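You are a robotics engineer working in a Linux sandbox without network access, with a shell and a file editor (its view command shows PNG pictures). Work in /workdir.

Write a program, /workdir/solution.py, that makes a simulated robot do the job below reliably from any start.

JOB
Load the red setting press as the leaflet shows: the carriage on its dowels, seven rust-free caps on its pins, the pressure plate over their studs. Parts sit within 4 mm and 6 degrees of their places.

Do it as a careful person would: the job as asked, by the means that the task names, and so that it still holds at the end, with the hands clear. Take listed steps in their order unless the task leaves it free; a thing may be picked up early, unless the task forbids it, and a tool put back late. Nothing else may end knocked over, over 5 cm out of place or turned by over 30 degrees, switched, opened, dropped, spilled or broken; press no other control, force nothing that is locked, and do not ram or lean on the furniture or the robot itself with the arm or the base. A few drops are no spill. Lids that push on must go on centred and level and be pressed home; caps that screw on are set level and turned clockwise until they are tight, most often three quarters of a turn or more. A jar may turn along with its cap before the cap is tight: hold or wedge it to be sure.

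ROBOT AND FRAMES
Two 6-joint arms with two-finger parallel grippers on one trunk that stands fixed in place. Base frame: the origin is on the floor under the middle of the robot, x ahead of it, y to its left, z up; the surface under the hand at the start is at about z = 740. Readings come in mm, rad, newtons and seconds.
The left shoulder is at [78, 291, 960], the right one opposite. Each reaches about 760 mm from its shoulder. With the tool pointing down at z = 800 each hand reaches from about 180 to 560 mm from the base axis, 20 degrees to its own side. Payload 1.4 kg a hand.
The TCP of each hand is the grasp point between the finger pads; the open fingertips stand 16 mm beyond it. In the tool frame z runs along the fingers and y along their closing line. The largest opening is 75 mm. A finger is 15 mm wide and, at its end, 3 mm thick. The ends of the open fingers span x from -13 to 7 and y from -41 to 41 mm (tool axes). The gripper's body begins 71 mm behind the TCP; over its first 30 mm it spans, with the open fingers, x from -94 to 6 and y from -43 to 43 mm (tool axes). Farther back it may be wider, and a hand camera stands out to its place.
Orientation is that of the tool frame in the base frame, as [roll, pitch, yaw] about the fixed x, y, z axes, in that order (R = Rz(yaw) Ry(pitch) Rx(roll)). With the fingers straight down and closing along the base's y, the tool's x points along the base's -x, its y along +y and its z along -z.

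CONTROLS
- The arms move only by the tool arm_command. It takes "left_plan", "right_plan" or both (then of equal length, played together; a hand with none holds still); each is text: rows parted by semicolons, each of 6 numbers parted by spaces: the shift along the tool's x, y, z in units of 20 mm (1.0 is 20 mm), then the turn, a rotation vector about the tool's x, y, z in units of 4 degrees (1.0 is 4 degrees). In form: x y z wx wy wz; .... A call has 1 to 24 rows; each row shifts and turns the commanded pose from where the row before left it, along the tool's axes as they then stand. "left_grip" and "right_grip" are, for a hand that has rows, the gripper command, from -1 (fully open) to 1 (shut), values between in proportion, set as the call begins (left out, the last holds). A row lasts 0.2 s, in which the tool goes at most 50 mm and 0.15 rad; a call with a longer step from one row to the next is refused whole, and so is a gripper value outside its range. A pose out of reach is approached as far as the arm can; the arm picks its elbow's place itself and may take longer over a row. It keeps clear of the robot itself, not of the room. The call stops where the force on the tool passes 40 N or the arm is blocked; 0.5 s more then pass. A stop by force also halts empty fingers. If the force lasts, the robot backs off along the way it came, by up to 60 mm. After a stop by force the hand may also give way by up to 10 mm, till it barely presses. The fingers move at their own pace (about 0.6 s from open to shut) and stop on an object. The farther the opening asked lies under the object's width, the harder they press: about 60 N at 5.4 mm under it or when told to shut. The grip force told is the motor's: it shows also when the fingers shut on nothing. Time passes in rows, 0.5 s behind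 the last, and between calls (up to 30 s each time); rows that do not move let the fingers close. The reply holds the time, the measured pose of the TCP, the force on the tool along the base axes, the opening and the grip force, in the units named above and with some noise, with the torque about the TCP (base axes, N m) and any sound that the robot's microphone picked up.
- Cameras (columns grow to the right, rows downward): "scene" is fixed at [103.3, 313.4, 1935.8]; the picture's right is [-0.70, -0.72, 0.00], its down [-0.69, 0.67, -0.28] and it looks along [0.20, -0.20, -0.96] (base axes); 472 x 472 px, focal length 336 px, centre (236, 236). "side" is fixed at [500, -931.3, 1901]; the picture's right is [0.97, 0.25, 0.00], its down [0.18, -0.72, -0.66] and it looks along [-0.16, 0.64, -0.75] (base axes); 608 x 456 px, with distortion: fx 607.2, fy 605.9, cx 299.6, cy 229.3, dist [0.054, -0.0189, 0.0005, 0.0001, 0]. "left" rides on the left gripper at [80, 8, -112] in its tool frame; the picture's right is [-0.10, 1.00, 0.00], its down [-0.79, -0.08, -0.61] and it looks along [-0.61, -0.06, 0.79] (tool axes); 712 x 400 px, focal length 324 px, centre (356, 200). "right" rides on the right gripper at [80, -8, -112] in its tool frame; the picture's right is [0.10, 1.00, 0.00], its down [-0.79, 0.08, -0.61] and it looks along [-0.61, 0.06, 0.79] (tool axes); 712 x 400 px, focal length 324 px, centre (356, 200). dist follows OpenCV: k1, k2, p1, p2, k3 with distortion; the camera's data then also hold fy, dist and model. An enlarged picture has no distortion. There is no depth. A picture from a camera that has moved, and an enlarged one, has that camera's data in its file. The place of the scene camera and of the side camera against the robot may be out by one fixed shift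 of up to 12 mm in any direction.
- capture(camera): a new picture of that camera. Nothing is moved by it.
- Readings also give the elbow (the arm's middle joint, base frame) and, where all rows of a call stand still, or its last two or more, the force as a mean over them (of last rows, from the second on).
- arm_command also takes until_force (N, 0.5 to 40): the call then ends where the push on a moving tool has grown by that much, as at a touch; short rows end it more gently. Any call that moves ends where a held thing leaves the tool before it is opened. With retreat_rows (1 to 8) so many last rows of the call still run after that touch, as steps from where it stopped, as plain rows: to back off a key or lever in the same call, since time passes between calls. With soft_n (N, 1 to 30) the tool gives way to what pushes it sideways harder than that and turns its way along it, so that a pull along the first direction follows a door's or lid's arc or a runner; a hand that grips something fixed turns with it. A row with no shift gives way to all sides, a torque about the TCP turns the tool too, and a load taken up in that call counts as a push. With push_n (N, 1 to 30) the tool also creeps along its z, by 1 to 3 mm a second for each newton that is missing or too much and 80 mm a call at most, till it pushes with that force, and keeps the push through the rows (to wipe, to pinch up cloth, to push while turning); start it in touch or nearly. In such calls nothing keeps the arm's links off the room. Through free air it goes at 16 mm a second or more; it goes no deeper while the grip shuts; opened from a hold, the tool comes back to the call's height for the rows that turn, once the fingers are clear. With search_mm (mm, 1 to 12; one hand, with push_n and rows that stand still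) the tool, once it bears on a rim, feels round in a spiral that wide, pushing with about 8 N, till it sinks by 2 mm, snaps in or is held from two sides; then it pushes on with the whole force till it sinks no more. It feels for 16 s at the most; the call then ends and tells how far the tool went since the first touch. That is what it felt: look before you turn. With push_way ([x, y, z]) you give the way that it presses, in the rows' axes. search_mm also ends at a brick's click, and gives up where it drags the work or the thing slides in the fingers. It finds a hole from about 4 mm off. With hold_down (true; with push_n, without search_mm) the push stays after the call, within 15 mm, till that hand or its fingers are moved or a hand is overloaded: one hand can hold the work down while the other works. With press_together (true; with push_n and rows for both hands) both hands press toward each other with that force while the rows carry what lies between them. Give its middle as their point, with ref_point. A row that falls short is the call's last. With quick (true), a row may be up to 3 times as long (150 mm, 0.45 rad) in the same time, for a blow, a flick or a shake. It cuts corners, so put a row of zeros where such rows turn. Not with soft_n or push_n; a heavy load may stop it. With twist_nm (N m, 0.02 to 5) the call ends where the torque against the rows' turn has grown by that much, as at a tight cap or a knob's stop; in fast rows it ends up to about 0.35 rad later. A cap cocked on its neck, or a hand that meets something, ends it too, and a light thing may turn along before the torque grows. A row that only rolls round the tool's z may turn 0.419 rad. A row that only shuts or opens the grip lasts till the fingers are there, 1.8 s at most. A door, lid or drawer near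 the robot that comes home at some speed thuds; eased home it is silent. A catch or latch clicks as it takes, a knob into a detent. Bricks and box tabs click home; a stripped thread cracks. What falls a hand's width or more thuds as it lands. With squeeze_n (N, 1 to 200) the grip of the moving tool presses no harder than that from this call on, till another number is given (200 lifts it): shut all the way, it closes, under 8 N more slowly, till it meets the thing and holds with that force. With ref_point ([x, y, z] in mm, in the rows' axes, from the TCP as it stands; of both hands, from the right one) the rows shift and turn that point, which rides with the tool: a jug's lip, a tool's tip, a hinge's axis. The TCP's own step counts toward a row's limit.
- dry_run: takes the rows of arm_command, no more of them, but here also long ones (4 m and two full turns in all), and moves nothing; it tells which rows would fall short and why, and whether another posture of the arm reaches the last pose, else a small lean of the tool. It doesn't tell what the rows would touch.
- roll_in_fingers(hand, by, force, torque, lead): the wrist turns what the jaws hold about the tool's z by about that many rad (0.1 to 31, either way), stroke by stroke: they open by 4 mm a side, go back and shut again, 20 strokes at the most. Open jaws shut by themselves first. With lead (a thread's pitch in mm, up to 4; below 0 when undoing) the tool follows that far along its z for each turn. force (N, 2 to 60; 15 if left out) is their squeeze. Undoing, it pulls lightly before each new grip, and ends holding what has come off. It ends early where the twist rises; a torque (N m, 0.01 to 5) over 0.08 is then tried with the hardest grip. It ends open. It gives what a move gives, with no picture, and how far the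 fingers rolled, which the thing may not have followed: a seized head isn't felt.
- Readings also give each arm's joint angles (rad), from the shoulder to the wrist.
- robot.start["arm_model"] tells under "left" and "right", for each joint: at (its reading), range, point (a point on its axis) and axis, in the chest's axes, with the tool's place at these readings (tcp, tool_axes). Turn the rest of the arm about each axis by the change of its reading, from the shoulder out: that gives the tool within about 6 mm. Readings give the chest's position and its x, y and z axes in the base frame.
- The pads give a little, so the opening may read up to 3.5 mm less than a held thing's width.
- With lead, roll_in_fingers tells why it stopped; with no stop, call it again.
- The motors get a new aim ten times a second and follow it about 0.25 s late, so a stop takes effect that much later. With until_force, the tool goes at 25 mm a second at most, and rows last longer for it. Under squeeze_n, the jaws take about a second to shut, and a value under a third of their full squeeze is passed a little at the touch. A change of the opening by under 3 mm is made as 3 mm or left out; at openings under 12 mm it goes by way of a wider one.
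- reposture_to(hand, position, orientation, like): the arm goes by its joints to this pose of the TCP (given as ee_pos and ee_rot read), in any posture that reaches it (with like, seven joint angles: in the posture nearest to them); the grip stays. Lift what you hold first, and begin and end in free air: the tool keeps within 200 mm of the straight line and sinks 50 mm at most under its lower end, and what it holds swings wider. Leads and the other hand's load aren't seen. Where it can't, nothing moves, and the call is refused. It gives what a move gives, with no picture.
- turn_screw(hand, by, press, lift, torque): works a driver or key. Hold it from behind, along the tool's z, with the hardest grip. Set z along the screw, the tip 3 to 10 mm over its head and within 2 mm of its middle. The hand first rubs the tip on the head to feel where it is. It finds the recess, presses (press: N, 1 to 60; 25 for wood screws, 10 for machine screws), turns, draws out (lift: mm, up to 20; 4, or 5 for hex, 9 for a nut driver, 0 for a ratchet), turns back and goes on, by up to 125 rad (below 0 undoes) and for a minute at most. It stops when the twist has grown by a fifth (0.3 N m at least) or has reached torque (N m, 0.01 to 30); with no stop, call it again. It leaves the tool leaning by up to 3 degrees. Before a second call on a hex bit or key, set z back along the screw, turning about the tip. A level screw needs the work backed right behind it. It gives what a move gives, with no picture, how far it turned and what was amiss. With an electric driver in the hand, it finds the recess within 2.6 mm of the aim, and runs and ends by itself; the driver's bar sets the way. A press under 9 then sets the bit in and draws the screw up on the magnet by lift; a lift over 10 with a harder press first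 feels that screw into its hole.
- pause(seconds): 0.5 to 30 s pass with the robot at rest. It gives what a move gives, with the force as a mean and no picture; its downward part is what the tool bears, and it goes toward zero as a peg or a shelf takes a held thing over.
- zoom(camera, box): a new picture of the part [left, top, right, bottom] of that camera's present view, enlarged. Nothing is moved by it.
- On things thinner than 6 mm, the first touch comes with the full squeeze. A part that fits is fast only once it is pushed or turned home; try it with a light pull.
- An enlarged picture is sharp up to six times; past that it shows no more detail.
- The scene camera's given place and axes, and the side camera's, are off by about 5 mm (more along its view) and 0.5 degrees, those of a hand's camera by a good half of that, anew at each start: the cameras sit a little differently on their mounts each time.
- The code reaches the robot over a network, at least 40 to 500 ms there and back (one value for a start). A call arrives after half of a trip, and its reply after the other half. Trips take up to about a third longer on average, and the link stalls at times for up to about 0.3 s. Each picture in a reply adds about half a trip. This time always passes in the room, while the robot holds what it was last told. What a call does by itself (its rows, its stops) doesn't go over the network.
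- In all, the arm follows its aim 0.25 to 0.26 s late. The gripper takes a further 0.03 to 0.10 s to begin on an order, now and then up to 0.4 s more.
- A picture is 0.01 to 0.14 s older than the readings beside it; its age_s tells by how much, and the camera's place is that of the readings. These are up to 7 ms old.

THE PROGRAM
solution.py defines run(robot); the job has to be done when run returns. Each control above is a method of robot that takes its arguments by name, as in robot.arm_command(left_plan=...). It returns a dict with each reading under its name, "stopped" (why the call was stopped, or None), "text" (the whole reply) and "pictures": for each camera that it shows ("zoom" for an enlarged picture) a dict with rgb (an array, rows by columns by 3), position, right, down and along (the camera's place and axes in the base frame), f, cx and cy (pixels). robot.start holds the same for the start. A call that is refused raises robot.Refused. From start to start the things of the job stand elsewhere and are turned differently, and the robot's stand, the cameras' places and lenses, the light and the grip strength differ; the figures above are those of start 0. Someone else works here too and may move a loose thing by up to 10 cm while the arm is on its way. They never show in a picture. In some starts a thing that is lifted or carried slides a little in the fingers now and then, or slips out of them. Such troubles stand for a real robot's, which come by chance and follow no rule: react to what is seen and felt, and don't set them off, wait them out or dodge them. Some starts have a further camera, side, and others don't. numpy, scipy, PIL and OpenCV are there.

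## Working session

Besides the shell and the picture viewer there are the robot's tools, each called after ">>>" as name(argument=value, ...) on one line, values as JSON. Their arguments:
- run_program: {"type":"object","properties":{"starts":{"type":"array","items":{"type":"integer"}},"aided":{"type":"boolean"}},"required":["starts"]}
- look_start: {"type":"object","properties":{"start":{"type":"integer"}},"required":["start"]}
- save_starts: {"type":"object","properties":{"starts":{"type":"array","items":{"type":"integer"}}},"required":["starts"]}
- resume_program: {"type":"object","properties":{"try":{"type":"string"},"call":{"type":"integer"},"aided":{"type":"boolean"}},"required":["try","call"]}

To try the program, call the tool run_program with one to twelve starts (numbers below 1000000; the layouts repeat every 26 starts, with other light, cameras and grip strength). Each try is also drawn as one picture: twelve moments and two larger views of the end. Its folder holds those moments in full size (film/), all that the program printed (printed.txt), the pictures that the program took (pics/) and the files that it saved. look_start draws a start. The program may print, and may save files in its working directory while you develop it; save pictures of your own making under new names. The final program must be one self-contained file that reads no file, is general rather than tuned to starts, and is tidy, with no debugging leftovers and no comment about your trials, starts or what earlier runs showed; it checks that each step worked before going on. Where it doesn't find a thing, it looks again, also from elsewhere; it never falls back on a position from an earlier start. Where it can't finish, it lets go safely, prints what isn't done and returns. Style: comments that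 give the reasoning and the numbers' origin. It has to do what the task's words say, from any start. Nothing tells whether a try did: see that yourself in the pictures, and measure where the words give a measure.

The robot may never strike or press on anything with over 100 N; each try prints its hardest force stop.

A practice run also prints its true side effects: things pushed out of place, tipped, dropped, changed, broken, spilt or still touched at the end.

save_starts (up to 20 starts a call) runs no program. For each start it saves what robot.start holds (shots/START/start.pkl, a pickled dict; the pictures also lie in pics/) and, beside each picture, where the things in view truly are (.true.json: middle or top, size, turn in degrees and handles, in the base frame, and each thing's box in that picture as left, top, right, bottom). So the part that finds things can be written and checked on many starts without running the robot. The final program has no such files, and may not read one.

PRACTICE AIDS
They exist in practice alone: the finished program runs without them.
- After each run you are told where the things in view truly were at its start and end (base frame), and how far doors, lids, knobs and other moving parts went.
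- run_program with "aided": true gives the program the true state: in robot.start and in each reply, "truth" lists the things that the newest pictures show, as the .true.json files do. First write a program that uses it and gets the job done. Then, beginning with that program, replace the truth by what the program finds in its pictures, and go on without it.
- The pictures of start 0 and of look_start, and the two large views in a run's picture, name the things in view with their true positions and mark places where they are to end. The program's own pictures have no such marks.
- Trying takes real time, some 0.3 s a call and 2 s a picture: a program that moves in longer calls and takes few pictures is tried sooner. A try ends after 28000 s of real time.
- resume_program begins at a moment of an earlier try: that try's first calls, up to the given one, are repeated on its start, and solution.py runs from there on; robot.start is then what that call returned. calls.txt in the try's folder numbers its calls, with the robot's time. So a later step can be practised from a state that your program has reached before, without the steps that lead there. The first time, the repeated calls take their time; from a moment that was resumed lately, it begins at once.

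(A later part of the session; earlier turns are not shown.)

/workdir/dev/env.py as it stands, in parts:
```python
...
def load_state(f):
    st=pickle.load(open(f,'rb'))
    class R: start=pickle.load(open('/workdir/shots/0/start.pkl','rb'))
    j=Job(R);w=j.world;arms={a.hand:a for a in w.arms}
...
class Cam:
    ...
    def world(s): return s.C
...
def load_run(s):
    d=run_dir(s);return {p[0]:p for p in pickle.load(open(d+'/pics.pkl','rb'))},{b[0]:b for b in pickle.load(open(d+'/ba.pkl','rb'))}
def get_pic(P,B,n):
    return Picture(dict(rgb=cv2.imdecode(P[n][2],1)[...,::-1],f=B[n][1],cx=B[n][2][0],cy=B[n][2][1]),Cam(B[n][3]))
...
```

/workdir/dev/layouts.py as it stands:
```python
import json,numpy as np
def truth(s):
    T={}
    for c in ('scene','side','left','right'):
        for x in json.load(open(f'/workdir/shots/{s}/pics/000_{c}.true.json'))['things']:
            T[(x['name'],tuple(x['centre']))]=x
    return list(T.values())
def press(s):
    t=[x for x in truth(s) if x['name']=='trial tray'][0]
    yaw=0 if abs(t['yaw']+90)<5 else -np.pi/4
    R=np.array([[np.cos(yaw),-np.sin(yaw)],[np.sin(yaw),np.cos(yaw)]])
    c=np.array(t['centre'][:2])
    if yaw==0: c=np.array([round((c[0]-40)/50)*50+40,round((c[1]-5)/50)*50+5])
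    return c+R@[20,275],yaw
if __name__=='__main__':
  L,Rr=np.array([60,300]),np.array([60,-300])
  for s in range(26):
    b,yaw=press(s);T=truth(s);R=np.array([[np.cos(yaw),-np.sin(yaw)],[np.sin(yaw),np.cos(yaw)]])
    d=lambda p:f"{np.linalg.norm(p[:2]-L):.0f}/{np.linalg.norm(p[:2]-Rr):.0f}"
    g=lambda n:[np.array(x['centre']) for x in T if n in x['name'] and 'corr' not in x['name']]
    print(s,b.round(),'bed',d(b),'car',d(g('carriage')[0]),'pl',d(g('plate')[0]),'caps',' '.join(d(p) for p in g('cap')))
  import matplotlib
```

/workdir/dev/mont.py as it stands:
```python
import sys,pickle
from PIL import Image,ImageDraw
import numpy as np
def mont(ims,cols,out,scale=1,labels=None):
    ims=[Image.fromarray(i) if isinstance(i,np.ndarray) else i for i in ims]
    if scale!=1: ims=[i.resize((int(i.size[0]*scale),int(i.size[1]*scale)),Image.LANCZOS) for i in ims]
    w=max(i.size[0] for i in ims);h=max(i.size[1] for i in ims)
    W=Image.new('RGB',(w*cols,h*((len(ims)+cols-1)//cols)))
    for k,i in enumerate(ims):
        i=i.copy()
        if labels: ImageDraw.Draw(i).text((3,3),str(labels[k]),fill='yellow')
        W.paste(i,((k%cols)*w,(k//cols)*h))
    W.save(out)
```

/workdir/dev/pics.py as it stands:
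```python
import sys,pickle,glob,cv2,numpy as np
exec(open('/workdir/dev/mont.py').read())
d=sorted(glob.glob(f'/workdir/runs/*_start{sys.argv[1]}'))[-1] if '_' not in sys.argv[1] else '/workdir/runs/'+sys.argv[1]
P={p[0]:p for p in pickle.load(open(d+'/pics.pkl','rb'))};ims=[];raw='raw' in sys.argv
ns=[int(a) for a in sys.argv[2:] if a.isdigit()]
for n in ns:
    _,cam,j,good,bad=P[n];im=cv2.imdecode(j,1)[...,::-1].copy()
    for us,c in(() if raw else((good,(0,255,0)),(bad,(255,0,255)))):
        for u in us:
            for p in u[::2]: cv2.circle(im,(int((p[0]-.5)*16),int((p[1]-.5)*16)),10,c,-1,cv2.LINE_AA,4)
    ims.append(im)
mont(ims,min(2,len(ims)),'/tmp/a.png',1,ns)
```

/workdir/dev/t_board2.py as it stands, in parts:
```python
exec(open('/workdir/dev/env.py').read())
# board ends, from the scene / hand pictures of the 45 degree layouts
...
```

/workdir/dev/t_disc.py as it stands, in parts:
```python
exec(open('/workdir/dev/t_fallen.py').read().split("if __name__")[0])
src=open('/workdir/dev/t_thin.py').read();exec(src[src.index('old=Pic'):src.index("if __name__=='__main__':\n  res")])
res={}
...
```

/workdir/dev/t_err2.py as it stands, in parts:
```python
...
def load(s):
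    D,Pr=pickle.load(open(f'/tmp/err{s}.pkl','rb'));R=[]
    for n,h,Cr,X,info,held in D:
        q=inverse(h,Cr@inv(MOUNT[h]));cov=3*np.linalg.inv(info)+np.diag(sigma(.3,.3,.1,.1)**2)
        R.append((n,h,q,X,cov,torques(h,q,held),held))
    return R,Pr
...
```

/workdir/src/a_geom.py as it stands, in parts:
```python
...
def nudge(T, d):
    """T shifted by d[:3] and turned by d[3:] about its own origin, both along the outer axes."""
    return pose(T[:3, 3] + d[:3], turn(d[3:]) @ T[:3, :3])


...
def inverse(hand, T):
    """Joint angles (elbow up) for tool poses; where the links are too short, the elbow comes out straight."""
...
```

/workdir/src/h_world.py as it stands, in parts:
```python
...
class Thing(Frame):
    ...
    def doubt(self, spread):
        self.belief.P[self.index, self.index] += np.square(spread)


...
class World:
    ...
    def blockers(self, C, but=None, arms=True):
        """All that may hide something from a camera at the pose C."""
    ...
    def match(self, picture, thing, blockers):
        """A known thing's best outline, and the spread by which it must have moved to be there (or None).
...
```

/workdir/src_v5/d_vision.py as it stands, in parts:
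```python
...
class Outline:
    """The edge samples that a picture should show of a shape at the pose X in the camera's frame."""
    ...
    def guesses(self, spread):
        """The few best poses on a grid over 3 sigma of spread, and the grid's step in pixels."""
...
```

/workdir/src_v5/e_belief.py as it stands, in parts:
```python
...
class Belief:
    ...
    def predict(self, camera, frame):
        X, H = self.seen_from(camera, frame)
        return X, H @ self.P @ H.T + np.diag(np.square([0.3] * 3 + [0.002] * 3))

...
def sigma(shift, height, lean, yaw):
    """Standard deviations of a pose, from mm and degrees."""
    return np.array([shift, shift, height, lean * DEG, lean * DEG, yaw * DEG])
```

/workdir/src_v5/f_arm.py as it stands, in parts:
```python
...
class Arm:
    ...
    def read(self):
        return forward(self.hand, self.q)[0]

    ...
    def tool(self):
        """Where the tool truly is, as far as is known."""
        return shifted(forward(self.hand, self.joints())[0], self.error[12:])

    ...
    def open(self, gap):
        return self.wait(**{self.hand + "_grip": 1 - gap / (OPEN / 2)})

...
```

```bash
cd /workdir; sed -n '/^\[202\]/,$p' runs/032_start385/log.txt | cut -c1-220 | head -70; grep -n "^\[6[0-9]\]\|^\[7[0-2]\]" runs/032_start385/log.txt | cut -c1-200
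```

```text
[202]     LEAD [-14.4   4.3   4.6] [ 1.3  3.2 -2. ] [ -2.2  33.1 102.2  32.    2.9 -15.9]
[203]     LEAD [-14.8   4.8   4.8] [ 1.3  3.4 -2. ] [ -2.3  33.1 102.2  32.    2.8 -15.9]
[204]     LEAD [-15.6   4.6   4.2] [ 1.3  3.5 -2.1] [ -2.3  33.1 102.   32.3   2.9 -15.9]
[207]     LEAD [-8.9  3.1  4.3] [ 0.7  2.  -2.1] [ -2.3  33.4 102.1  31.7   2.9 -16.6]
[207]     go left [-2.9  0.9  1. ] [ 0.2  0.6 -0.8] F [ 0.9  0.8 -3.3]
[207] CAUGHT
[208]   pic64 left carri25:0.85/0.7/2 press12:0.62/0.3/4 | no:  
[212]   pic65 left carri25:0.86/0.7/0 press12:0.91/0.2/12 | no:  
[214]   pic66 left carri25:0.87/0.7/0 press12:0.69/0.2/3 | no:  
[224]     LEAD [-9.3  3.1  4.9] [ 0.8  1.9 -1.9] [ -2.2  32.5 103.5  29.9   2.8 -17. ]
[225]     LEAD [-10.8   3.4   5.1] [ 0.9  2.4 -2. ] [ -2.1  32.4 103.6  30.    2.7 -16.9]
[226]   pic67 left carri25:0.85/0.7/1 press12:0.62/0.3/5 | no:  
[227]     LEAD [-12.8   3.4   4.7] [ 1.2  2.6 -2. ] [ -2.2  32.1 104.1  29.5   2.7 -17. ]
[228]     LEAD [-13.5   3.7   4.5] [ 1.1  2.7 -2.1] [ -2.3  32.1 104.1  29.6   3.  -17.1]
[229]     LEAD [-14.5   4.1   4.5] [ 1.2  2.9 -2.1] [ -2.3  32.  104.3  29.4   3.  -17.2]
[230]     LEAD [-15.1   4.4   4.4] [ 1.1  3.3 -2.1] [ -2.4  31.8 104.7  29.1   3.1 -17.2]
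[231]     LEAD [-15.8   4.5   4.2] [ 1.1  3.4 -2.1] [ -2.3  31.9 104.4  29.5   3.1 -17.1]
[235]     LEAD [-11.1   1.6   4.1] [ 0.3  2.2 -2.2] [ -2.4  32.2 104.   29.6   3.1 -17.6]
[236]     LEAD [-13.6   1.6   4.5] [ 0.4  2.5 -2.4] [ -2.2  32.2 104.1  29.5   3.  -17.2]
[236]     go left [-2.5 -0.1  0.2] [ 0.1  0.3 -0.2] F [ 2.8 -1.  -5.4]
[236] CAUGHT
[238]   pic68 left carri25:0.86/0.7/4 press12:0.65/0.3/5 | no:  
[239]     LEAD [11.7  0.8  2.1] [ 0.6 -2.6  2.2] [ -2.5  32.2 105.1  30.6   2.6 -15.1]
[239]     left rows 5 {'left_grip': -0.040000000000000036} F [ 1.4 -1.2  2.1] gap 38.4 
[240]   pic69 left press12:0.61/0.2/5 carri25:0.85/0.7/1 | no:  
[241]     LEAD [11.5 -0.4  5.5] [ 0.5 -3.7  2.1] [ -2.5  26.   97.5  45.5   2.6 -15.1]
[242]     LEAD [11.9 -0.5  6.1] [ 0.7 -4.   2. ] [ -2.3  25.5  97.3  45.3   2.3 -15. ]
[242]   set [ 4.2 -0.4  1.5] yaw -0.1 lean 0.2 tilt 15 head 9
[243]     LEAD [11.6 -0.6  5.3] [ 0.5 -4.1  1.8] [ -3.6  20.  105.3  37.7   0.6  -5.8]
[244]   pic70 left press12:0.87/0.4/25 carri25:0.90/0.9/13 | no:  
[244] inspected carri25 True [-0.9 -0.5 35.7] yaw 0.0 lean 0.2 TRUE settin [454.0, 280.0, 803.0] y-90.0 t0
[244] plan blue20 [-131.3 -419.    -0. ] yaw 0.5 lean 0.0 cost 0.2 left  tilt 25 head -60 direct
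[245]     LEAD [27.3 -3.9 -7.7] [ 0.5 -4.   2.1] [-59.8  42.5  73.5  46.3   0.   -5. ]
[246]     LEAD [24.8 -4.5 -8.7] [ 0.7 -3.5  1.9] [-60.4  39.1  77.1  47.6  -3.4  -5.4]
[247]     LEAD [24.8 -5.3 -8.8] [ 0.6 -3.6  1.9] [-60.4  39.1  77.1  47.7  -3.4  -5.4]
[248]     LEAD [24.9 -5.3 -8.8] [ 0.6 -3.6  1.9] [-60.4  39.   77.2  47.7  -3.4  -5.4]
[249]     LEAD [24.9 -5.3 -8.8] [ 0.6 -3.6  1.9] [-60.4  39.   77.2  47.7  -3.4  -5.4]
[250]     LEAD [24.9 -5.3 -8.8] [ 0.6 -3.6  1.9] [-60.4  39.   77.2  47.7  -3.4  -5.4]
[251]     LEAD [24.9 -5.3 -8.8] [ 0.6 -3.6  1.9] [-60.4  39.   77.2  47.7  -3.4  -5.4]
[252]     LEAD [25.  -5.3 -8.8] [ 0.6 -3.6  1.9] [-60.4  39.   77.2  47.7  -3.4  -5.4]
[253]     LEAD [25.  -5.3 -8.9] [ 0.6 -3.6  1.9] [-60.4  39.   77.2  47.7  -3.4  -5.4]
[254]     LEAD [25.  -5.4 -8.9] [ 0.6 -3.6  1.9] [-60.4  39.   77.2  47.7  -3.4  -5.4]
[255]     LEAD [25.  -5.4 -8.9] [ 0.6 -3.6  1.9] [-60.4  39.   77.2  47.7  -3.4  -5.4]
[255]     go left [25.1 -5.2 -8.3] [ 0.6 -3.5  2. ] F [-0.5 -1.2 -0.2]
[255] TROUBLE the hand was stopped (it does not get there)
[256]     LEAD [ 24.4  -4.3 -10.1] [ 0.7 -3.7  1.6] [-56.9  41.8  72.   55.3 -17.1  36.3]
[257]     LEAD [ 24.4  -3.7 -10. ] [ 0.7 -3.7  1.6] [-56.9  41.8  71.9  55.3 -17.1  36.3]
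[258]     LEAD [24.3 -3.7 -9.9] [ 0.7 -3.7  1.6] [-56.9  41.8  71.9  55.3 -17.1  36.3]
[259]     LEAD [24.3 -3.7 -9.9] [ 0.7 -3.7  1.6] [-56.9  41.8  71.9  55.3 -17.1  36.3]
[260]     LEAD [24.3 -3.7 -9.8] [ 0.7 -3.7  1.6] [-56.9  41.8  71.9  55.3 -17.1  36.3]
[261]     LEAD [24.3 -3.7 -9.8] [ 0.7 -3.7  1.6] [-56.9  41.8  71.9  55.3 -17.1  36.3]
[262]     LEAD [24.3 -3.7 -9.8] [ 0.7 -3.7  1.6] [-56.9  41.8  71.9  55.3 -17.1  36.3]
[263]     LEAD [24.3 -3.7 -9.8] [ 0.7 -3.7  1.6] [-56.9  41.8  71.9  55.3 -17.1  36.3]
[264]     LEAD [24.3 -3.7 -9.8] [ 0.7 -3.7  1.6] [-56.9  41.8  71.9  55.3 -17.1  36.3]
[265]     LEAD [24.3 -3.6 -9.8] [ 0.7 -3.7  1.6] [-56.9  41.9  71.9  55.3 -17.1  36.3]
[266]     LEAD [24.3 -3.6 -9.8] [ 0.7 -3.7  1.6] [-56.9  41.9  71.9  55.3 -17.1  36.3]
[266]     go left [24.5 -3.5 -9.2] [ 0.7 -3.7  1.8] F [-0.5  0.1  0.6]
[266] TROUBLE the hand was stopped (it does not get there)
[267]     LEAD [ 26.1  -5.1 -11. ] [ 0.8 -3.7  1.9] [-63.3  44.   67.6  57.3   9.7 -46.3]
[268]     LEAD [ 26.1  -4.9 -11. ] [ 0.8 -3.7  1.9] [-63.3  44.   67.6  57.3   9.7 -46.3]
[269]     LEAD [ 26.1  -4.9 -10.9] [ 0.8 -3.7  1.9] [-63.3  44.   67.6  57.3   9.7 -46.3]
[270]     LEAD [ 26.1  -5.  -10.9] [ 0.8 -3.8  1.9] [-63.2  44.1  67.5  57.4   9.6 -46.3]
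[271]     LEAD [ 26.1  -5.  -10.9] [ 0.8 -3.8  1.9] [-63.2  44.1  67.5  57.4   9.6 -46.3]
[272]     LEAD [ 26.2  -5.  -10.8] [ 0.8 -3.8  1.9] [-63.2  44.1  67.6  57.4   9.6 -46.3]
[273]     LEAD [ 26.2  -5.  -10.8] [ 0.8 -3.8  1.9] [-63.2  44.1  67.6  57.4   9.6 -46.3]
[274]     LEAD [ 26.2  -5.  -10.8] [ 0.8 -3.8  1.9] [-63.2  44.1  67.6  57.4   9.6 -46.3]
[275]     LEAD [ 26.2  -5.  -10.8] [ 0.8 -3.8  1.9] [-63.2  44.1  67.6  57.4   9.6 -46.3]
[276]     LEAD [ 26.2  -5.  -10.7] [ 0.8 -3.8  1.9] [-63.2  44.1  67.6  57.3   9.6 -46.3]
[277]     LEAD [ 26.2  -5.  -10.7] [ 0.8 -3.8  1.9] [-63.2  44.1  67.6  57.3   9.6 -46.3]
[277]     go left [ 26.3  -4.9 -10.2] [ 0.8 -3.8  2. ] F [ 0.1 -1.3  0.2]
39:[62]   pic32 left carri25:0.86/0.7/0 | no: pre:0.55/0.2/13 
40:[68]     left rows 3 {'until_force': 15.0} F [-4.4 -2.4 14.7] gap 26.4 
41:[69]     LEAD [-7.9 -3.1 -8.6] [-1.5  2.2  0.2] [ -0.6  28.8 108.1  24.3  -3.6   5.2]
42:[69]     left rows 3 {'until_force': 15.0} F [-4.4 -1.6 19.8] gap 26.4 
43:[70]     LEAD [-12.4  -4.4 -10.7] [-1.7  3.   0.2] [ -0.5  29.  108.1  24.4  -3.9   5.3]
44:[70]     left rows 3 {'until_force': 15.0} F [-3.8 -2.5 24.9] gap 26.4 
45:[70]     go left [-4.4 -1.2 -2.5] [-0.2  0.9  0. ] F [-3.8 -2.5 24.9]
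46:[70] CAUGHT
47:[72]   pic33 left carri25:0.85/0.7/3 | no: pre:0.58/0.2/40 
48:[72]   SLID carri25 [-0.4 -0.2  0. ] [ -1.9 -10.4  -4.1] gap 26.4
```

View /workdir/runs/032_start385/film.png

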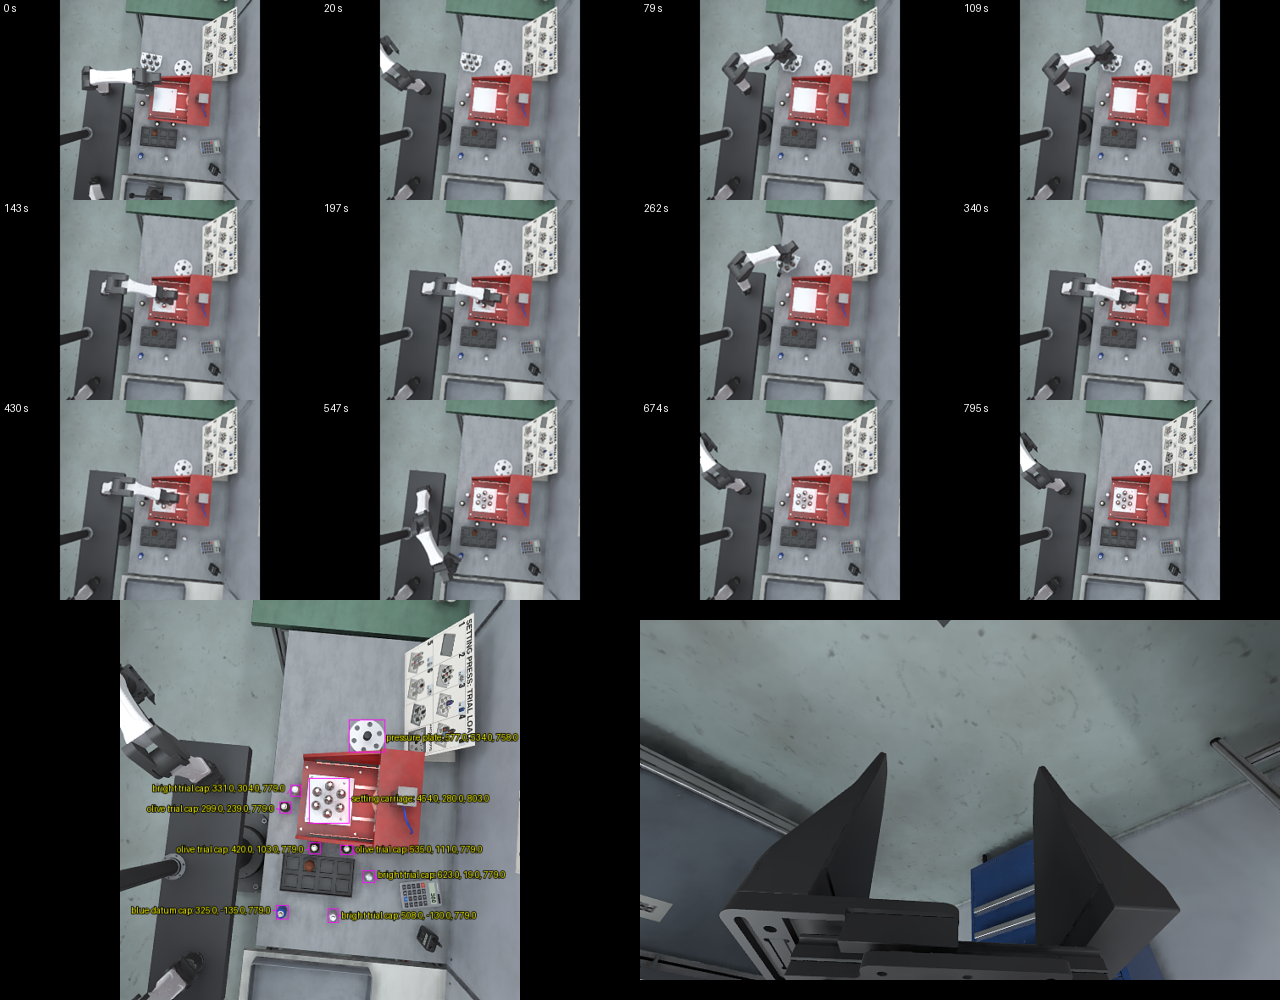

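```bash
cd /workdir; sed -n 1,45p runs/032_start385/log.txt | cut -c1-200; python3 dev/pics.py 385 31 32 64 65 67 70
```

```text
[22]   found tray13 0.88 [ -16.2 -277.5    0.2] yaw 0.0 lean 0.0
[22]   found carri14 0.87 [-130.7  278.2    0.6] yaw 84.4 lean 0.1
[22]   found plate15 0.96 [123.4 255.7   0.1] yaw 51.2 lean 0.0
[22]   found olive16 0.92 [-157.6  -41.    -0. ] yaw 0.0 lean 0.0
[22]   found brigh17 0.77 [-125.    24.2   -0. ] yaw 0.0 lean 0.0
[22]   found olive18 0.90 [ -35.2 -179.    -0. ] yaw 0.0 lean 0.0
[22]   found rusty19 0.73 [ -46.9 -245.7    6. ] yaw 0.0 lean 0.0
[22]   found blue20 0.86 [-131.4 -418.9   -0. ] yaw 0.0 lean 0.0
[22]   found brigh21 0.73 [  53.4 -413.5   -0. ] yaw 0.0 lean 0.0
[22]   found olive22 0.90 [  80.8 -170.3   -0. ] yaw 0.0 lean 0.0
[22]   found brigh23 0.63 [ 169.  -263.3   -0. ] yaw 0.0 lean 0.0
[22] plan carri14 [-130.7  278.2    0.6] yaw 84.4 lean 0.1 cost 1.5 left  tilt 20 head 74 direct
[25]   pic17 left press12:0.64/0.6/7 plate15:0.89/0.5/14 rusty19:0.83/0.6/14 brigh21:0.62/1.0/8 brigh23:0.65/0.4/5 | no:  
[27]   pic18 left plate15:0.93/1.0/14 olive16:0.80/0.5/9 brigh17:0.75/0.7/2 rusty19:0.89/0.6/14 brigh21:0.69/1.0/24 | no: pre:0.56/0.6/2 
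[29]   pic19 left plate15:0.92/0.3/2 brigh17:0.77/0.8/5 olive18:0.64/0.6/4 rusty19:0.80/0.6/16 brigh23:0.65/0.7/12 | no: pre:0.91/0.6/68 car:0.90/0.5/39 cap:0.47/1.0/11 MISSED brigh21
[31]   pic20 left press12:0.59/0.6/6 plate15:0.88/0.4/5 | no: cap:0.37/0.5/1 
[34]   pic21 left plate15:0.89/0.6/13 | no: pre:0.35/0.2/8 car:0.88/1.0/49 
[36]   pic22 left plate15:0.91/0.6/12 | no: car:0.90/1.0/50 
[39]   pic23 left plate15:0.89/0.5/1 | no: pre:0.33/0.1/5 car:0.89/1.0/49 
[39]   found brigh24 0.63 [-221.9  268.5    0.1] yaw 0.8 lean 0.0
[39] inspected carri14 False [-130.7  278.1    0.6] yaw 84.4 lean 0.1 TRUE settin [325.0, 556.0, 769.0] y-6.0 t0
[39] TROUBLE the carriage is not where it was
[41]   pic24 left plate15:0.90/0.6/5 | no: pre:0.83/0.2/73 cap:0.32/0.5/2 
[41]   found carri25 0.87 [-124.   271.9    0.5] yaw 84.8 lean 0.1
[41] plan carri25 [-124.   271.9    0.5] yaw 84.8 lean 0.1 cost 1.5 left  tilt 20 head 74 direct
[43]   pic25 left carri25:0.88/0.9/3 plate15:0.91/0.5/2 | no: pre:0.54/0.2/50 cap:0.35/0.6/8 MISSED brigh24
[43] inspected carri25 True [-124.2  271.7    0.6] yaw 84.9 lean 0.1 TRUE settin [325.0, 556.0, 769.0] y-6.0 t0
[43] plan carri25 [-124.2  271.7    0.6] yaw 84.9 lean 0.1 cost 1.5 left  tilt 20 head 74 direct
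[43] take carri25
[44]     left rows 5 {'left_grip': -0.040000000000000036} F [-1.1 -0.5  0.2] gap 39.0 
[46]   pic26 left carri25:0.87/0.8/9 plate15:0.92/0.6/2 | no:  
[48]   pic27 left carri25:0.87/0.8/2 plate15:0.91/0.6/1 | no:  
[50]   pic28 left carri25:0.85/0.7/2 plate15:0.88/0.4/1 | no:  
[51]     left rows 5 {'left_grip': 1.0} F [-1.  -0.6  0.6] gap 26.7 
[54]   pic29 left carri25:0.85/0.7/0 plate15:0.93/0.7/3 | no:  
[54] set_down carri25
[57]   pic30 left carri25:0.86/0.7/0 press12:0.69/0.2/19 | no:  
[59]   pic31 left carri25:0.87/0.7/0 press12:0.72/0.2/6 | no:  
[62]   pic32 left carri25:0.86/0.7/0 | no: pre:0.55/0.2/13 
[68]     left rows 3 {'until_force': 15.0} F [-4.4 -2.4 14.7] gap 26.4 
[69]     LEAD [-7.9 -3.1 -8.6] [-1.5  2.2  0.2] [ -0.6  28.8 108.1  24.3  -3.6   5.2]
[69]     left rows 3 {'until_force': 15.0} F [-4.4 -1.6 19.8] gap 26.4 
[70]     LEAD [-12.4  -4.4 -10.7] [-1.7  3.   0.2] [ -0.5  29.  108.1  24.4  -3.9   5.3]
[70]     left rows 3 {'until_force': 15.0} F [-3.8 -2.5 24.9] gap 26.4 
[70]     go left [-4.4 -1.2 -2.5] [-0.2  0.9  0. ] F [-3.8 -2.5 24.9]
```

View /tmp/a.png

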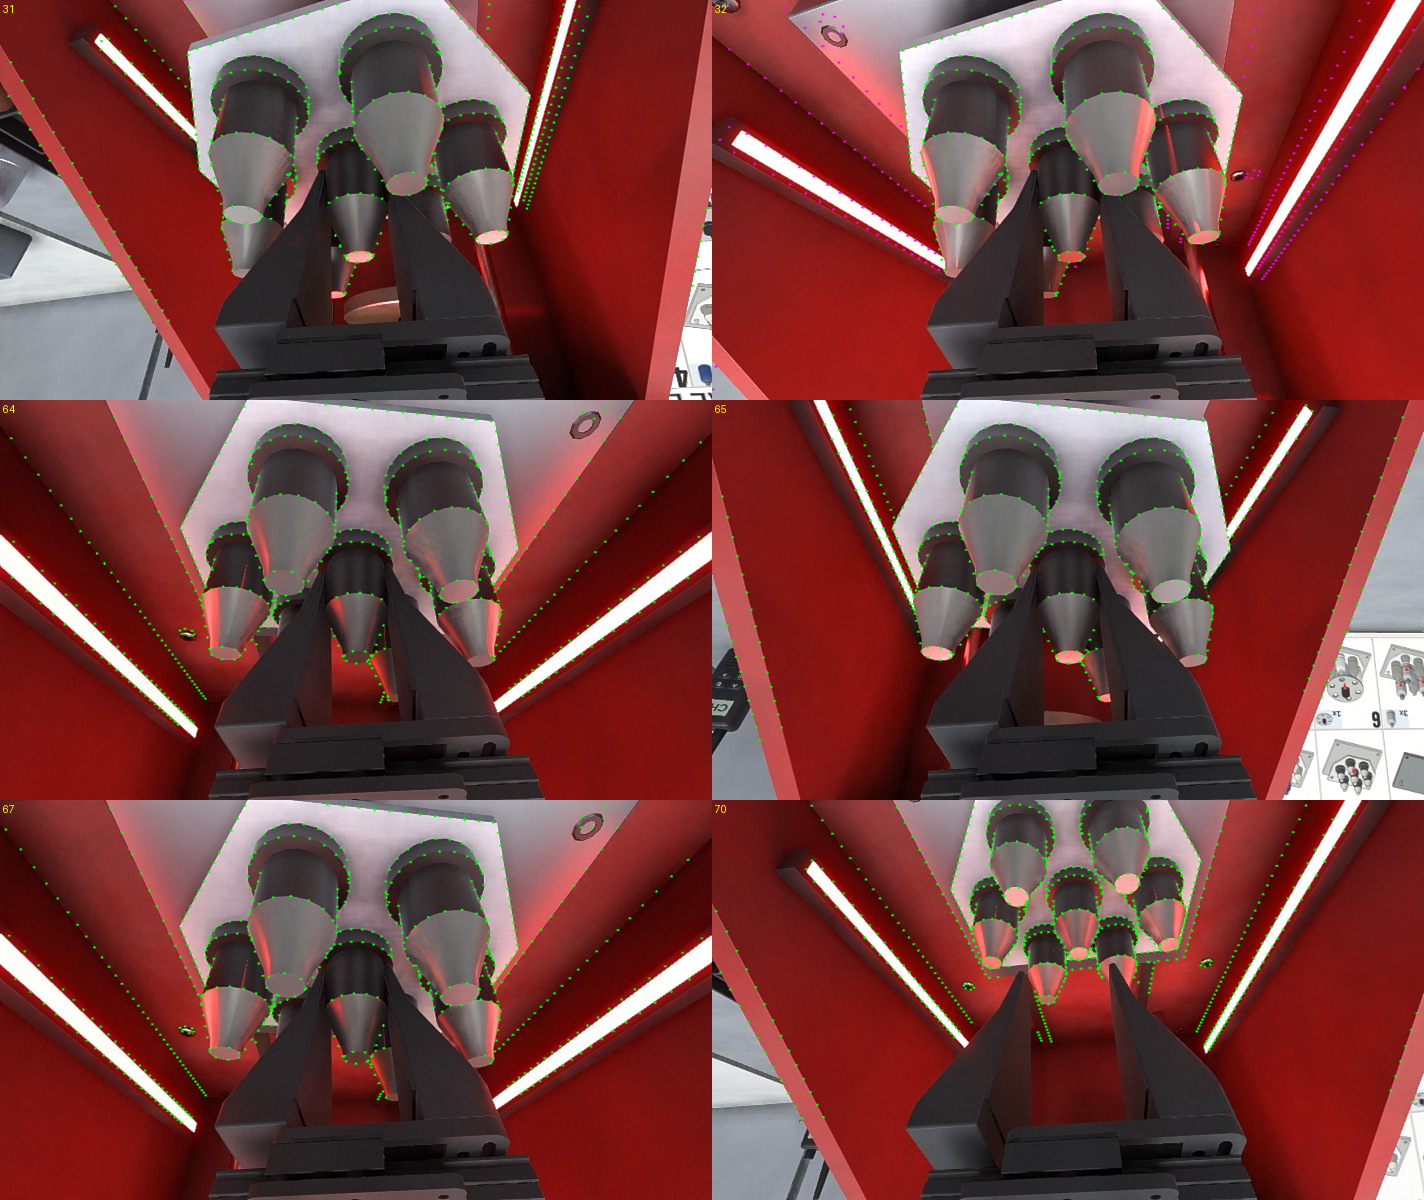

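```bash
cd /workdir; python3 dev/pics.py 385 17 18 19 20; cat > /tmp/st.py <<'EOF'
import glob,re,collections,numpy as np
first=[];allp=[];rej=[]
for f in sorted(glob.glob('/workdir/runs/0[23]*_start*/log.txt')):
    seen=set();sc=[]
    for l in open(f):
        m=re.match(r'\[\d+\]   pic(\d+) (left|right) (.*)\| no:(.*)',l)
        if not m: continue
        p=re.search(r'press\d+:([\d.]+)/([\d.]+)/(\d+)',m[3])
        if p:
            allp.append((float(p[1]),float(p[2]),int(p[3]),f.split('/')[3],m[1]))
            if m[2] not in seen: seen.add(m[2]);first.append(allp[-1])
        q=re.search(r'pre:([\d.]+)/([\d.]+)/(\d+)',m[4])
        if q and float(q[2])>0.15: rej.append((float(q[1]),float(q[2]),int(q[3]),f.split('/')[3],m[1]))
print(len(first),sorted(first)[:12])
a=np.array([x[:3] for x in allp if x[3]!='032_start385']);print(len(a),np.percentile(a[:,0],[0.1,.5,1,2,5,25,50]),np.percentile(a[:,2],[50,90,99,99.9]))
for lo,hi in((0,.15),(.15,.25),(.25,.35),(.35,.55),(.55,1.1)):
    b=a[(a[:,1]>lo)&(a[:,1]<=hi)];print(lo,len(b),np.percentile(b[:,0],[0,.5,1,2,5,25,50]))
print(collections.Counter(x[3] for x in allp if x[0]<.72 and x[1]>.15).most_common(12))
print(collections.Counter(x[3] for x in rej).most_common(12))
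print([x for x in rej if x[0]>.75][:30])
EOF
python3 /tmp/st.py
```

```text
124 [(0.64, 0.6, 7, '032_start385', '17'), (0.79, 0.6, 2, '024_start240', '45'), (0.8, 0.6, 2, '031_start358', '17'), (0.8, 0.7, 8, '031_start360', '18'), (0.81, 0.7, 2, '022_start184', '17'), (0.81, 0.7, 7, '023_start208', '50'), (0.81, 0.7, 9, '022_start194', '17'), (0.82, 0.5, 7, '031_start356', '19'), (0.82, 0.6, 2, '022_start202', '17'), (0.82, 0.6, 2, '031_start361', '32'), (0.82, 0.7, 1, '026_start284', '32'), (0.83, 0.6, 1, '032_start361', '32')]
5024 [0.60023 0.65    0.67    0.7     0.74    0.8     0.85   ] [ 2.     6.    13.    22.977]
0 396 [0.65    0.66975 0.6995  0.729   0.77    0.84    0.9    ]
0.15 1495 [0.57   0.6294 0.6594 0.67   0.71   0.79   0.85  ]
0.25 1608 [0.6    0.64   0.6607 0.69   0.73   0.79   0.83  ]
0.35 1374 [0.67    0.73865 0.75    0.7546  0.77    0.82    0.85   ]
0.55 151 [0.77  0.785 0.795 0.8   0.81  0.86  0.88 ]
[('032_start385', 21), ('032_start389', 9), ('024_start240', 8), ('031_start360', 8), ('023_start208', 7), ('023_start220', 7), ('032_start370', 7), ('026_start266', 6), ('029_start344', 6), ('026_start284', 5), ('022_start190', 4), ('022_start194', 4)]
[('032_start385', 10), ('024_start241', 7), ('022_start182', 1), ('022_start202', 1), ('023_start208', 1), ('023_start210', 1), ('023_start220', 1), ('023_start228', 1), ('024_start248', 1), ('024_start250', 1), ('025_start250', 1), ('026_start266', 1)]
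[(0.86, 0.7, 7, '022_start182', '49'), (0.89, 0.6, 7, '022_start202', '30'), (0.81, 0.7, 7, '023_start208', '50'), (0.86, 0.7, 3, '023_start210', '17'), (0.85, 0.7, 4, '023_start220', '17'), (0.87, 0.6, 5, '023_start228', '31'), (0.89, 0.6, 9, '024_start241', '35'), (0.95, 0.2, 44, '024_start241', '96'), (0.76, 0.3, 43, '024_start241', '97'), (0.81, 0.3, 40, '024_start241', '98'), (0.76, 0.3, 47, '024_start241', '99'), (0.91, 0.5, 7, '024_start248', '29'), (0.88, 0.6, 4, '024_start250', '33'), (0.88, 0.7, 4, '025_start250', '33'), (0.88, 0.6, 3, '026_start266', '20'), (0.87, 0.6, 7, '026_start267', '19'), (0.87, 0.5, 2, '026_start274', '17'), (0.89, 0.7, 9, '027_start286', '46'), (0.88, 0.6, 12, '027_start293', '32'), (0.85, 0.6, 9, '028_start312', '51'), (0.89, 0.7, 7, '028_start314', '20'), (0.87, 0.6, 11, '028_start319', '35'), (0.85, 0.7, 13, '028_start321', '44'), (0.85, 0.5, 23, '029_start348', '17'), (0.89, 0.6, 8, '029_start352', '29'), (0.84, 0.6, 5, '031_start354', '35'), (0.85, 0.6, 5, '031_start358', '30'), (0.89, 0.6, 6, '032_start371', '36'), (0.91, 0.6, 68, '032_start385', '19'), (0.83, 0.2, 73, '032_start385', '24')]
```

View /tmp/a.png

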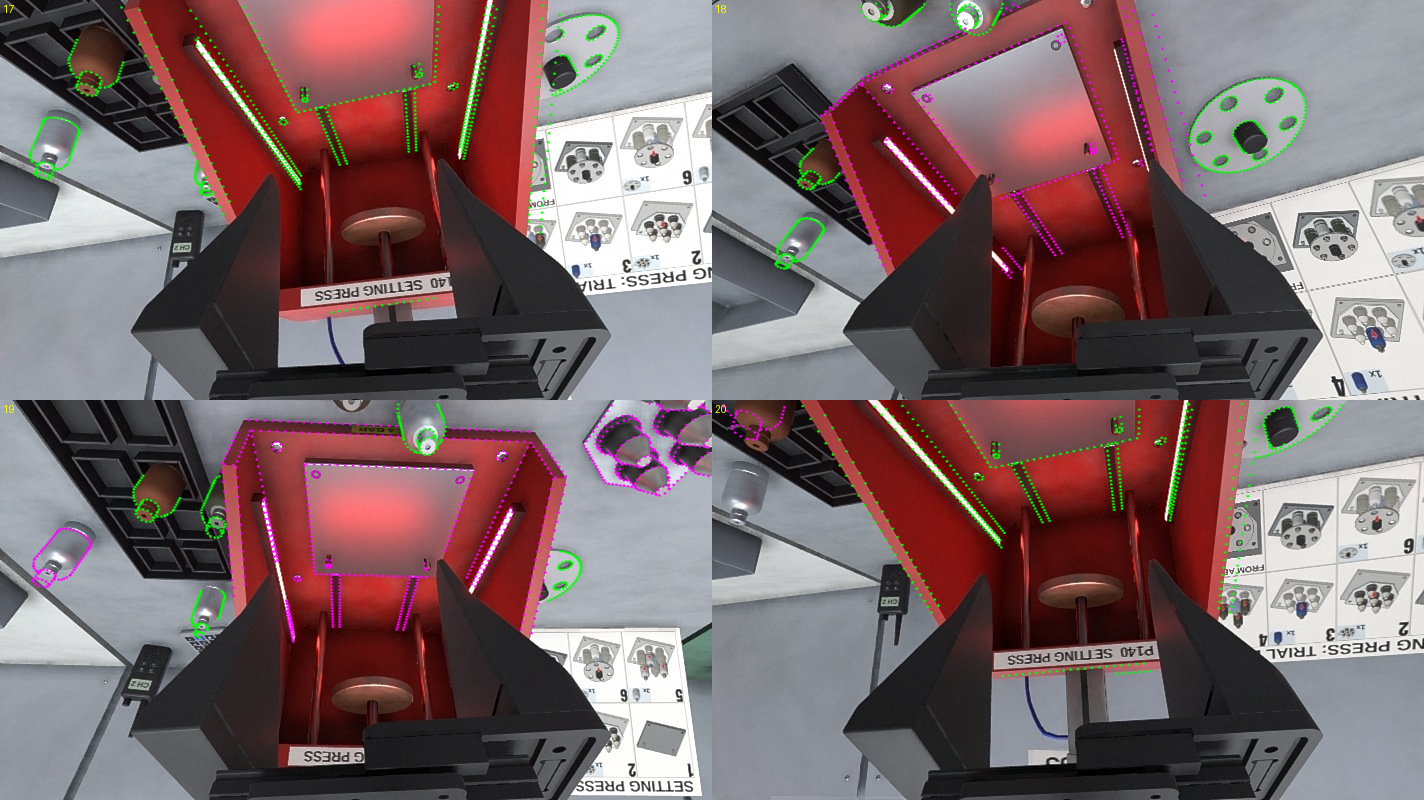

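```bash
cd /workdir; grep -n "pic9[3-9]\|pic10[0-2]" -A1 runs/024_start241/log.txt | cut -c1-210 | head -30; cat > dev/t_first.py <<'EOF'
exec(open('/workdir/dev/env.py').read())
import re
def case(run,n):
    P,B=load_run(run);pic=get_pic(P,B,n);b=B[n]
    class R: start=pickle.load(open('/workdir/shots/0/start.pkl','rb'))
    j=Job(R);w=j.world;arm=w.arms[HANDS.index(P[n][1])]
    for a,(h,T,g) in zip(w.arms,b[5]): a.q=inverse(h,T);a.gap=g
    arm.camera.put(inv(arm.tool())@b[3],sigma(.7,.7,.25,.25),arm)
    for k,T in b[6]:
        t=Thing(w.belief,k,T);w.things.append(t)
        if k=='press': w.press=t;t.doubt(sigma(12,0,0,.7))
    X,known=w.belief.predict(arm.camera,w.press)
    return pic,X,known,w.blockers(arm.camera.world(),w.press)
def firsts(pat):
    for f in sorted(glob.glob(f'/workdir/runs/{pat}_start*/log.txt')):
        seen=set()
        for l in open(f):
            m=re.match(r'\[\d+\]   pic(\d+) (left|right) press',l)
            if m and m[2] not in seen: seen.add(m[2]);yield f.split('/')[3],int(m[1])
def fit2(pic,sh,X,known,bl):
    o=fit(pic,sh,X,known,bl)
    if not o: return o
    hints=[o.X]+Outline(pic,sh,o.X,bl).guesses(known/16)[0]
    return fit(pic,sh,X,known,bl,hints)
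if __name__=='__main__':
    rng=np.random.default_rng(1);tot=np.zeros(3,int)
    for run,n in firsts(sys.argv[1]):
        pic,X,known,bl=case(run,n);sh=SHAPES['press']
        ref=max((fit(pic,sh,X,known/k,bl) for k in (400,40,10)),key=lambda o:o.score);out=[]
        for _ in range(6):
            Xp=nudge(ref.X,np.linalg.cholesky(known)@rng.normal(size=6));t=time.time()
            a=fit(pic,sh,Xp,known,bl);t1=time.time()-t;b=fit2(pic,sh,Xp,known,bl)
            out.append(f'{a.score:.2f}>{b.score:.2f}');tot+=(1,a.score<ref.score-.04,b.score<ref.score-.04)
        print(run,n,f'{ref.score:.2f} step {Outline(pic,sh,X,bl).guesses(known)[1]}',*out,f'{t1:.1f}s',flush=True)
    print(tot)
EOF
(timeout 560 python3 dev/t_first.py 031 > /tmp/f1.txt 2>&1 &); timeout 560 python3 dev/t_first.py 032 > /tmp/f2.txt 2>&1; sleep 5; cat /tmp/f1.txt /tmp/f2.txt
```

```text
150:[237]   pic93 right olive26:0.94/0.5/1 brigh22:0.79/0.8/4 | no:  
151-[237] set_down olive26
152:[241]   pic94 right olive26:0.80/0.6/0 | no: pre:0.19/0.2/18 
153:[244]   pic95 right olive26:0.77/0.6/0 olive24:0.82/0.1/2 | no: pre:0.70/0.2/48 cap:0.47/0.2/2 cap:0.34/0.3/8 
154:[246]   pic96 right olive26:0.78/0.5/0 blue21:0.88/0.2/1 olive24:0.89/0.2/3 | no: pre:0.95/0.2/44 
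155:[248]   pic97 right olive26:0.79/0.6/0 carri23:0.78/0.1/2 blue21:0.91/0.3/0 olive24:0.91/0.4/1 | no: pre:0.76/0.3/43 
156:[254]   pic98 right olive26:0.80/0.6/0 brigh18:0.67/0.2/9 blue21:0.88/0.2/1 olive24:0.92/0.4/1 | no: pre:0.81/0.3/40 car:0.80/0.1/1 
157-[263]     right rows 5 {'right_grip': 0.36} F [-0.6  0.9  0.6] gap 24.0 
158:[264]   pic99 right brigh18:0.70/0.2/12 blue21:0.87/0.3/0 olive24:0.92/0.4/1 olive26:0.80/0.6/2 | no: pre:0.76/0.3/47 car:0.84/0.1/4 
159-[265]   set [ 0.  -0.8  0. ] yaw -9.8 lean 0.1 tilt 85 head -46
160:[270]   pic100 right press12:0.84/0.4/2 carri23:0.88/0.3/30 blue21:0.88/0.8/3 olive24:0.87/0.7/2 olive25:0.88/0.7/1 olive26:0.86/0.9/0 | no:  
161-[270] inspected olive26 True [-44.2  24.5  45.5] yaw -9.9 lean 0.8 TRUE olive  [399.0, -252.0, 826.0] y-144.0 t0
--
165:[273]   pic101 right press12:0.99/0.2/3 brigh22:0.80/1.0/1 | no:  
166-[273] inspected brigh22 True [ 232.4 -245.9   -0.5] yaw 45.6 lean 0.1 TRUE bright [404.0, -635.0, 779.0] y-7.0 t0
--
170:[276]   pic102 right press12:0.99/0.2/1 brigh22:0.83/1.0/1 | no:  
171-[279]   pic103 right press12:0.99/0.2/1 brigh22:0.84/0.9/1 | no:  
031_start353 34 0.85 step 10.0 0.85>0.85 0.85>0.85 0.85>0.85 0.85>0.85 0.85>0.85 0.84>0.84 0.6s
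031_start353 85 0.92 step 10.0 0.92>0.92 0.92>0.92 0.92>0.92 0.92>0.92 0.92>0.92 0.91>0.91 0.6s
031_start354 35 0.82 step 9.0 0.82>0.82 0.82>0.82 0.82>0.82 0.61>0.61 0.82>0.82 0.82>0.82 0.5s
031_start354 48 0.87 step 9.0 0.87>0.87 0.87>0.87 0.30>0.30 0.87>0.87 0.87>0.87 0.87>0.87 0.7s
031_start356 19 0.81 step 10.0 0.81>0.81 0.81>0.81 0.81>0.81 0.81>0.81 0.81>0.81 0.81>0.81 0.5s
031_start356 31 0.91 step 9.0 0.73>0.73 0.91>0.91 0.75>0.78 0.73>0.73 0.91>0.91 0.91>0.91 0.4s
031_start357 17 0.91 step 10.0 0.91>0.91 0.91>0.91 0.91>0.91 0.91>0.91 0.91>0.91 0.91>0.91 0.5s
031_start357 30 0.86 step 10.0 0.86>0.86 0.86>0.86 0.86>0.86 0.86>0.86 0.86>0.86 0.86>0.86 0.6s
031_start358 17 0.79 step 9.0 0.79>0.79 0.79>0.79 0.79>0.79 0.79>0.79 0.79>0.79 0.79>0.79 0.6s
031_start358 30 0.89 step 9.0 0.71>0.72 0.70>0.74 0.89>0.89 0.89>0.89 0.89>0.89 0.87>0.89 0.4s
031_start359 17 0.87 step 10.0 0.87>0.87 0.37>0.86 0.87>0.87 0.86>0.86 0.86>0.86 0.87>0.87 0.5s
031_start360 18 0.77 step 11.0 0.77>0.77 0.77>0.77 0.52>0.59 0.77>0.77 0.77>0.77 0.77>0.77 0.5s
031_start360 30 0.91 step 10.0 0.90>0.91 0.64>0.91 0.90>0.91 0.64>0.91 0.90>0.91 0.91>0.91 0.6s
031_start361 32 0.82 step 12.0 0.82>0.82 0.82>0.82 0.82>0.82 0.82>0.82 0.82>0.82 0.82>0.82 0.5s
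032_start361 32 0.82 step 12.0 0.82>0.82 0.82>0.82 0.82>0.82 0.82>0.82 0.82>0.82 0.82>0.82 0.4s
032_start361 44 0.90 step 12.0 0.90>0.90 0.90>0.90 0.90>0.90 0.90>0.90 0.90>0.90 0.90>0.90 0.8s
032_start370 17 0.88 step 8.0 0.88>0.88 0.88>0.88 0.88>0.88 0.88>0.88 0.88>0.88 0.88>0.88 0.7s
032_start370 39 0.89 step 8.0 0.89>0.89 0.89>0.89 0.60>0.88 0.89>0.89 0.89>0.89 0.88>0.89 0.7s
032_start371 36 0.88 step 12.0 0.88>0.88 0.62>0.63 0.74>0.86 0.88>0.88 0.88>0.88 0.56>0.56 0.5s
032_start381 33 0.89 step 6.0 0.88>0.88 0.89>0.89 0.69>0.71 0.71>0.76 0.89>0.89 0.88>0.89 0.5s
032_start381 44 0.88 step 12.0 0.88>0.88 0.88>0.88 0.88>0.88 0.88>0.88 0.56>0.58 0.88>0.88 0.5s
032_start385 17 0.87 step 10.0 0.87>0.87 0.86>0.87 0.87>0.87 0.87>0.87 0.87>0.87 0.87>0.87 0.6s
032_start387 31 0.86 step 13.0 0.86>0.86 0.86>0.86 0.86>0.86 0.86>0.86 0.86>0.86 0.52>0.52 0.8s
032_start387 47 0.93 step 11.0 0.93>0.93 0.93>0.93 0.61>0.61 0.93>0.93 0.93>0.93 0.93>0.93 0.5s
032_start388 30 0.90 step 11.0 0.90>0.90 0.90>0.90 0.62>0.63 0.90>0.90 0.90>0.90 0.90>0.90 0.6s
032_start388 77 0.90 step 11.0 0.90>0.90 0.61>0.65 0.90>0.90 0.90>0.90 0.90>0.90 0.90>0.90 0.5s
032_start389 20 0.83 step 10.0 0.83>0.83 0.83>0.83 0.83>0.83 0.83>0.83 0.83>0.83 0.83>0.83 0.7s
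032_start389 34 0.92 step 9.0 0.92>0.92 0.92>0.92 0.92>0.92 0.92>0.92 0.92>0.92 0.92>0.92 0.5s
[84 11  9]
```

```bash
cd /workdir; cat > dev/t_first2.py <<'EOF'
exec(open('/workdir/dev/t_first.py').read().split("if __name__")[0])
def fitA(pic,sh,X,known,bl):
    root=np.linalg.cholesky(known);r=np.random.default_rng(0)
    o=[fit(pic,sh,nudge(X,root@r.normal(size=6)),known,bl) for _ in range(5)]
    return fit(pic,sh,X,known,bl,[k.X for k in o if k])
def fitB(pic,sh,X,known,bl):
    o=fit(pic,sh,X,known,bl)
    for k in (1,3,9):
        p=fit(pic,sh,o.X,known/k,bl,[o.X])
        o=p or o
    return fit(pic,sh,X,known,bl,[o.X])
rng=np.random.default_rng(1);tot=np.zeros(4,int)
for run,n in firsts(sys.argv[1]):
    pic,X,known,bl=case(run,n);sh=SHAPES['press']
    ref=max((fit(pic,sh,X,known/k,bl) for k in (400,40,10)),key=lambda o:o.score);out=[]
    for _ in range(14):
        Xp=nudge(ref.X,np.linalg.cholesky(known)@rng.normal(size=6))
        a=fit(pic,sh,Xp,known,bl);tot[0]+=1
        if a.score<ref.score-.04:
            b,c=fitA(pic,sh,Xp,known,bl),fitB(pic,sh,Xp,known,bl)
            out.append(f'{a.score:.2f}>{b.score:.2f},{c.score:.2f}');tot+=(0,1,b.score<ref.score-.04,c.score<ref.score-.04)
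    print(run,n,f'{ref.score:.2f}',*out,flush=True)
print(tot)
EOF
(timeout 560 python3 dev/t_first2.py 031 > /tmp/f1.txt 2>&1 &); timeout 560 python3 dev/t_first2.py 032 > /tmp/f2.txt 2>&1; sleep 5; cat /tmp/f1.txt /tmp/f2.txt
```

```text
031_start353 34 0.85
031_start353 85 0.92 0.67>0.92,0.91 0.67>0.92,0.92
031_start354 35 0.82 0.26>0.82,0.26 0.59>0.82,0.82
031_start354 48 0.87 0.69>0.87,0.87 0.69>0.87,0.69 0.69>0.87,0.69 0.70>0.87,0.70 0.69>0.87,0.69
031_start356 19 0.81 0.52>0.81,0.81
031_start356 31 0.91 0.78>0.91,0.90 0.74>0.91,0.90
031_start357 17 0.91 0.72>0.91,0.91 0.62>0.91,0.91 0.71>0.91,0.91 0.72>0.91,0.91
031_start357 30 0.86 0.57>0.86,0.86
031_start358 17 0.79 0.49>0.79,0.79 0.44>0.79,0.79 0.62>0.79,0.79
031_start358 30 0.89 0.69>0.89,0.89 0.74>0.89,0.89 0.64>0.89,0.89
031_start359 17 0.87 0.59>0.86,0.86 0.59>0.87,0.86 0.58>0.87,0.86
031_start360 18 0.77 0.58>0.77,0.77 0.52>0.77,0.77 0.50>0.77,0.77 0.50>0.77,0.77
031_start360 30 0.91 0.58>0.91,0.58 0.59>0.91,0.91 0.63>0.91,0.90 0.58>0.91,0.91
031_start361 32 0.82 0.39>0.82,0.82 0.51>0.82,0.51 0.50>0.82,0.52
032_start361 32 0.82 0.54>0.82,0.82
032_start361 44 0.90 0.59>0.90,0.90 0.45>0.90,0.90
032_start370 17 0.88 0.45>0.88,0.88
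032_start370 39 0.89
032_start371 36 0.88 0.68>0.88,0.88 0.48>0.88,0.58 0.60>0.88,0.88 0.60>0.88,0.60 0.62>0.88,0.88
032_start381 33 0.89 0.64>0.89,0.89
032_start381 44 0.88 0.60>0.88,0.88 0.56>0.88,0.57 0.59>0.88,0.59 0.59>0.59,0.59
032_start385 17 0.87 0.63>0.63,0.87 0.63>0.87,0.87 0.62>0.87,0.87 0.57>0.87,0.67
032_start387 31 0.86 0.54>0.86,0.86 0.49>0.86,0.86 0.51>0.57,0.51
032_start387 47 0.93 0.61>0.93,0.93 0.59>0.93,0.93 0.62>0.93,0.93 0.79>0.93,0.93
032_start388 30 0.90 0.62>0.90,0.90 0.64>0.90,0.90 0.61>0.90,0.90 0.64>0.90,0.90 0.58>0.90,0.90
032_start388 77 0.90 0.61>0.90,0.90
032_start389 20 0.83 0.54>0.57,0.56 0.55>0.83,0.56 0.55>0.83,0.83 0.55>0.83,0.57 0.57>0.83,0.83
032_start389 34 0.92 0.76>0.92,0.92 0.61>0.92,0.92
[196  38   4  10]
```

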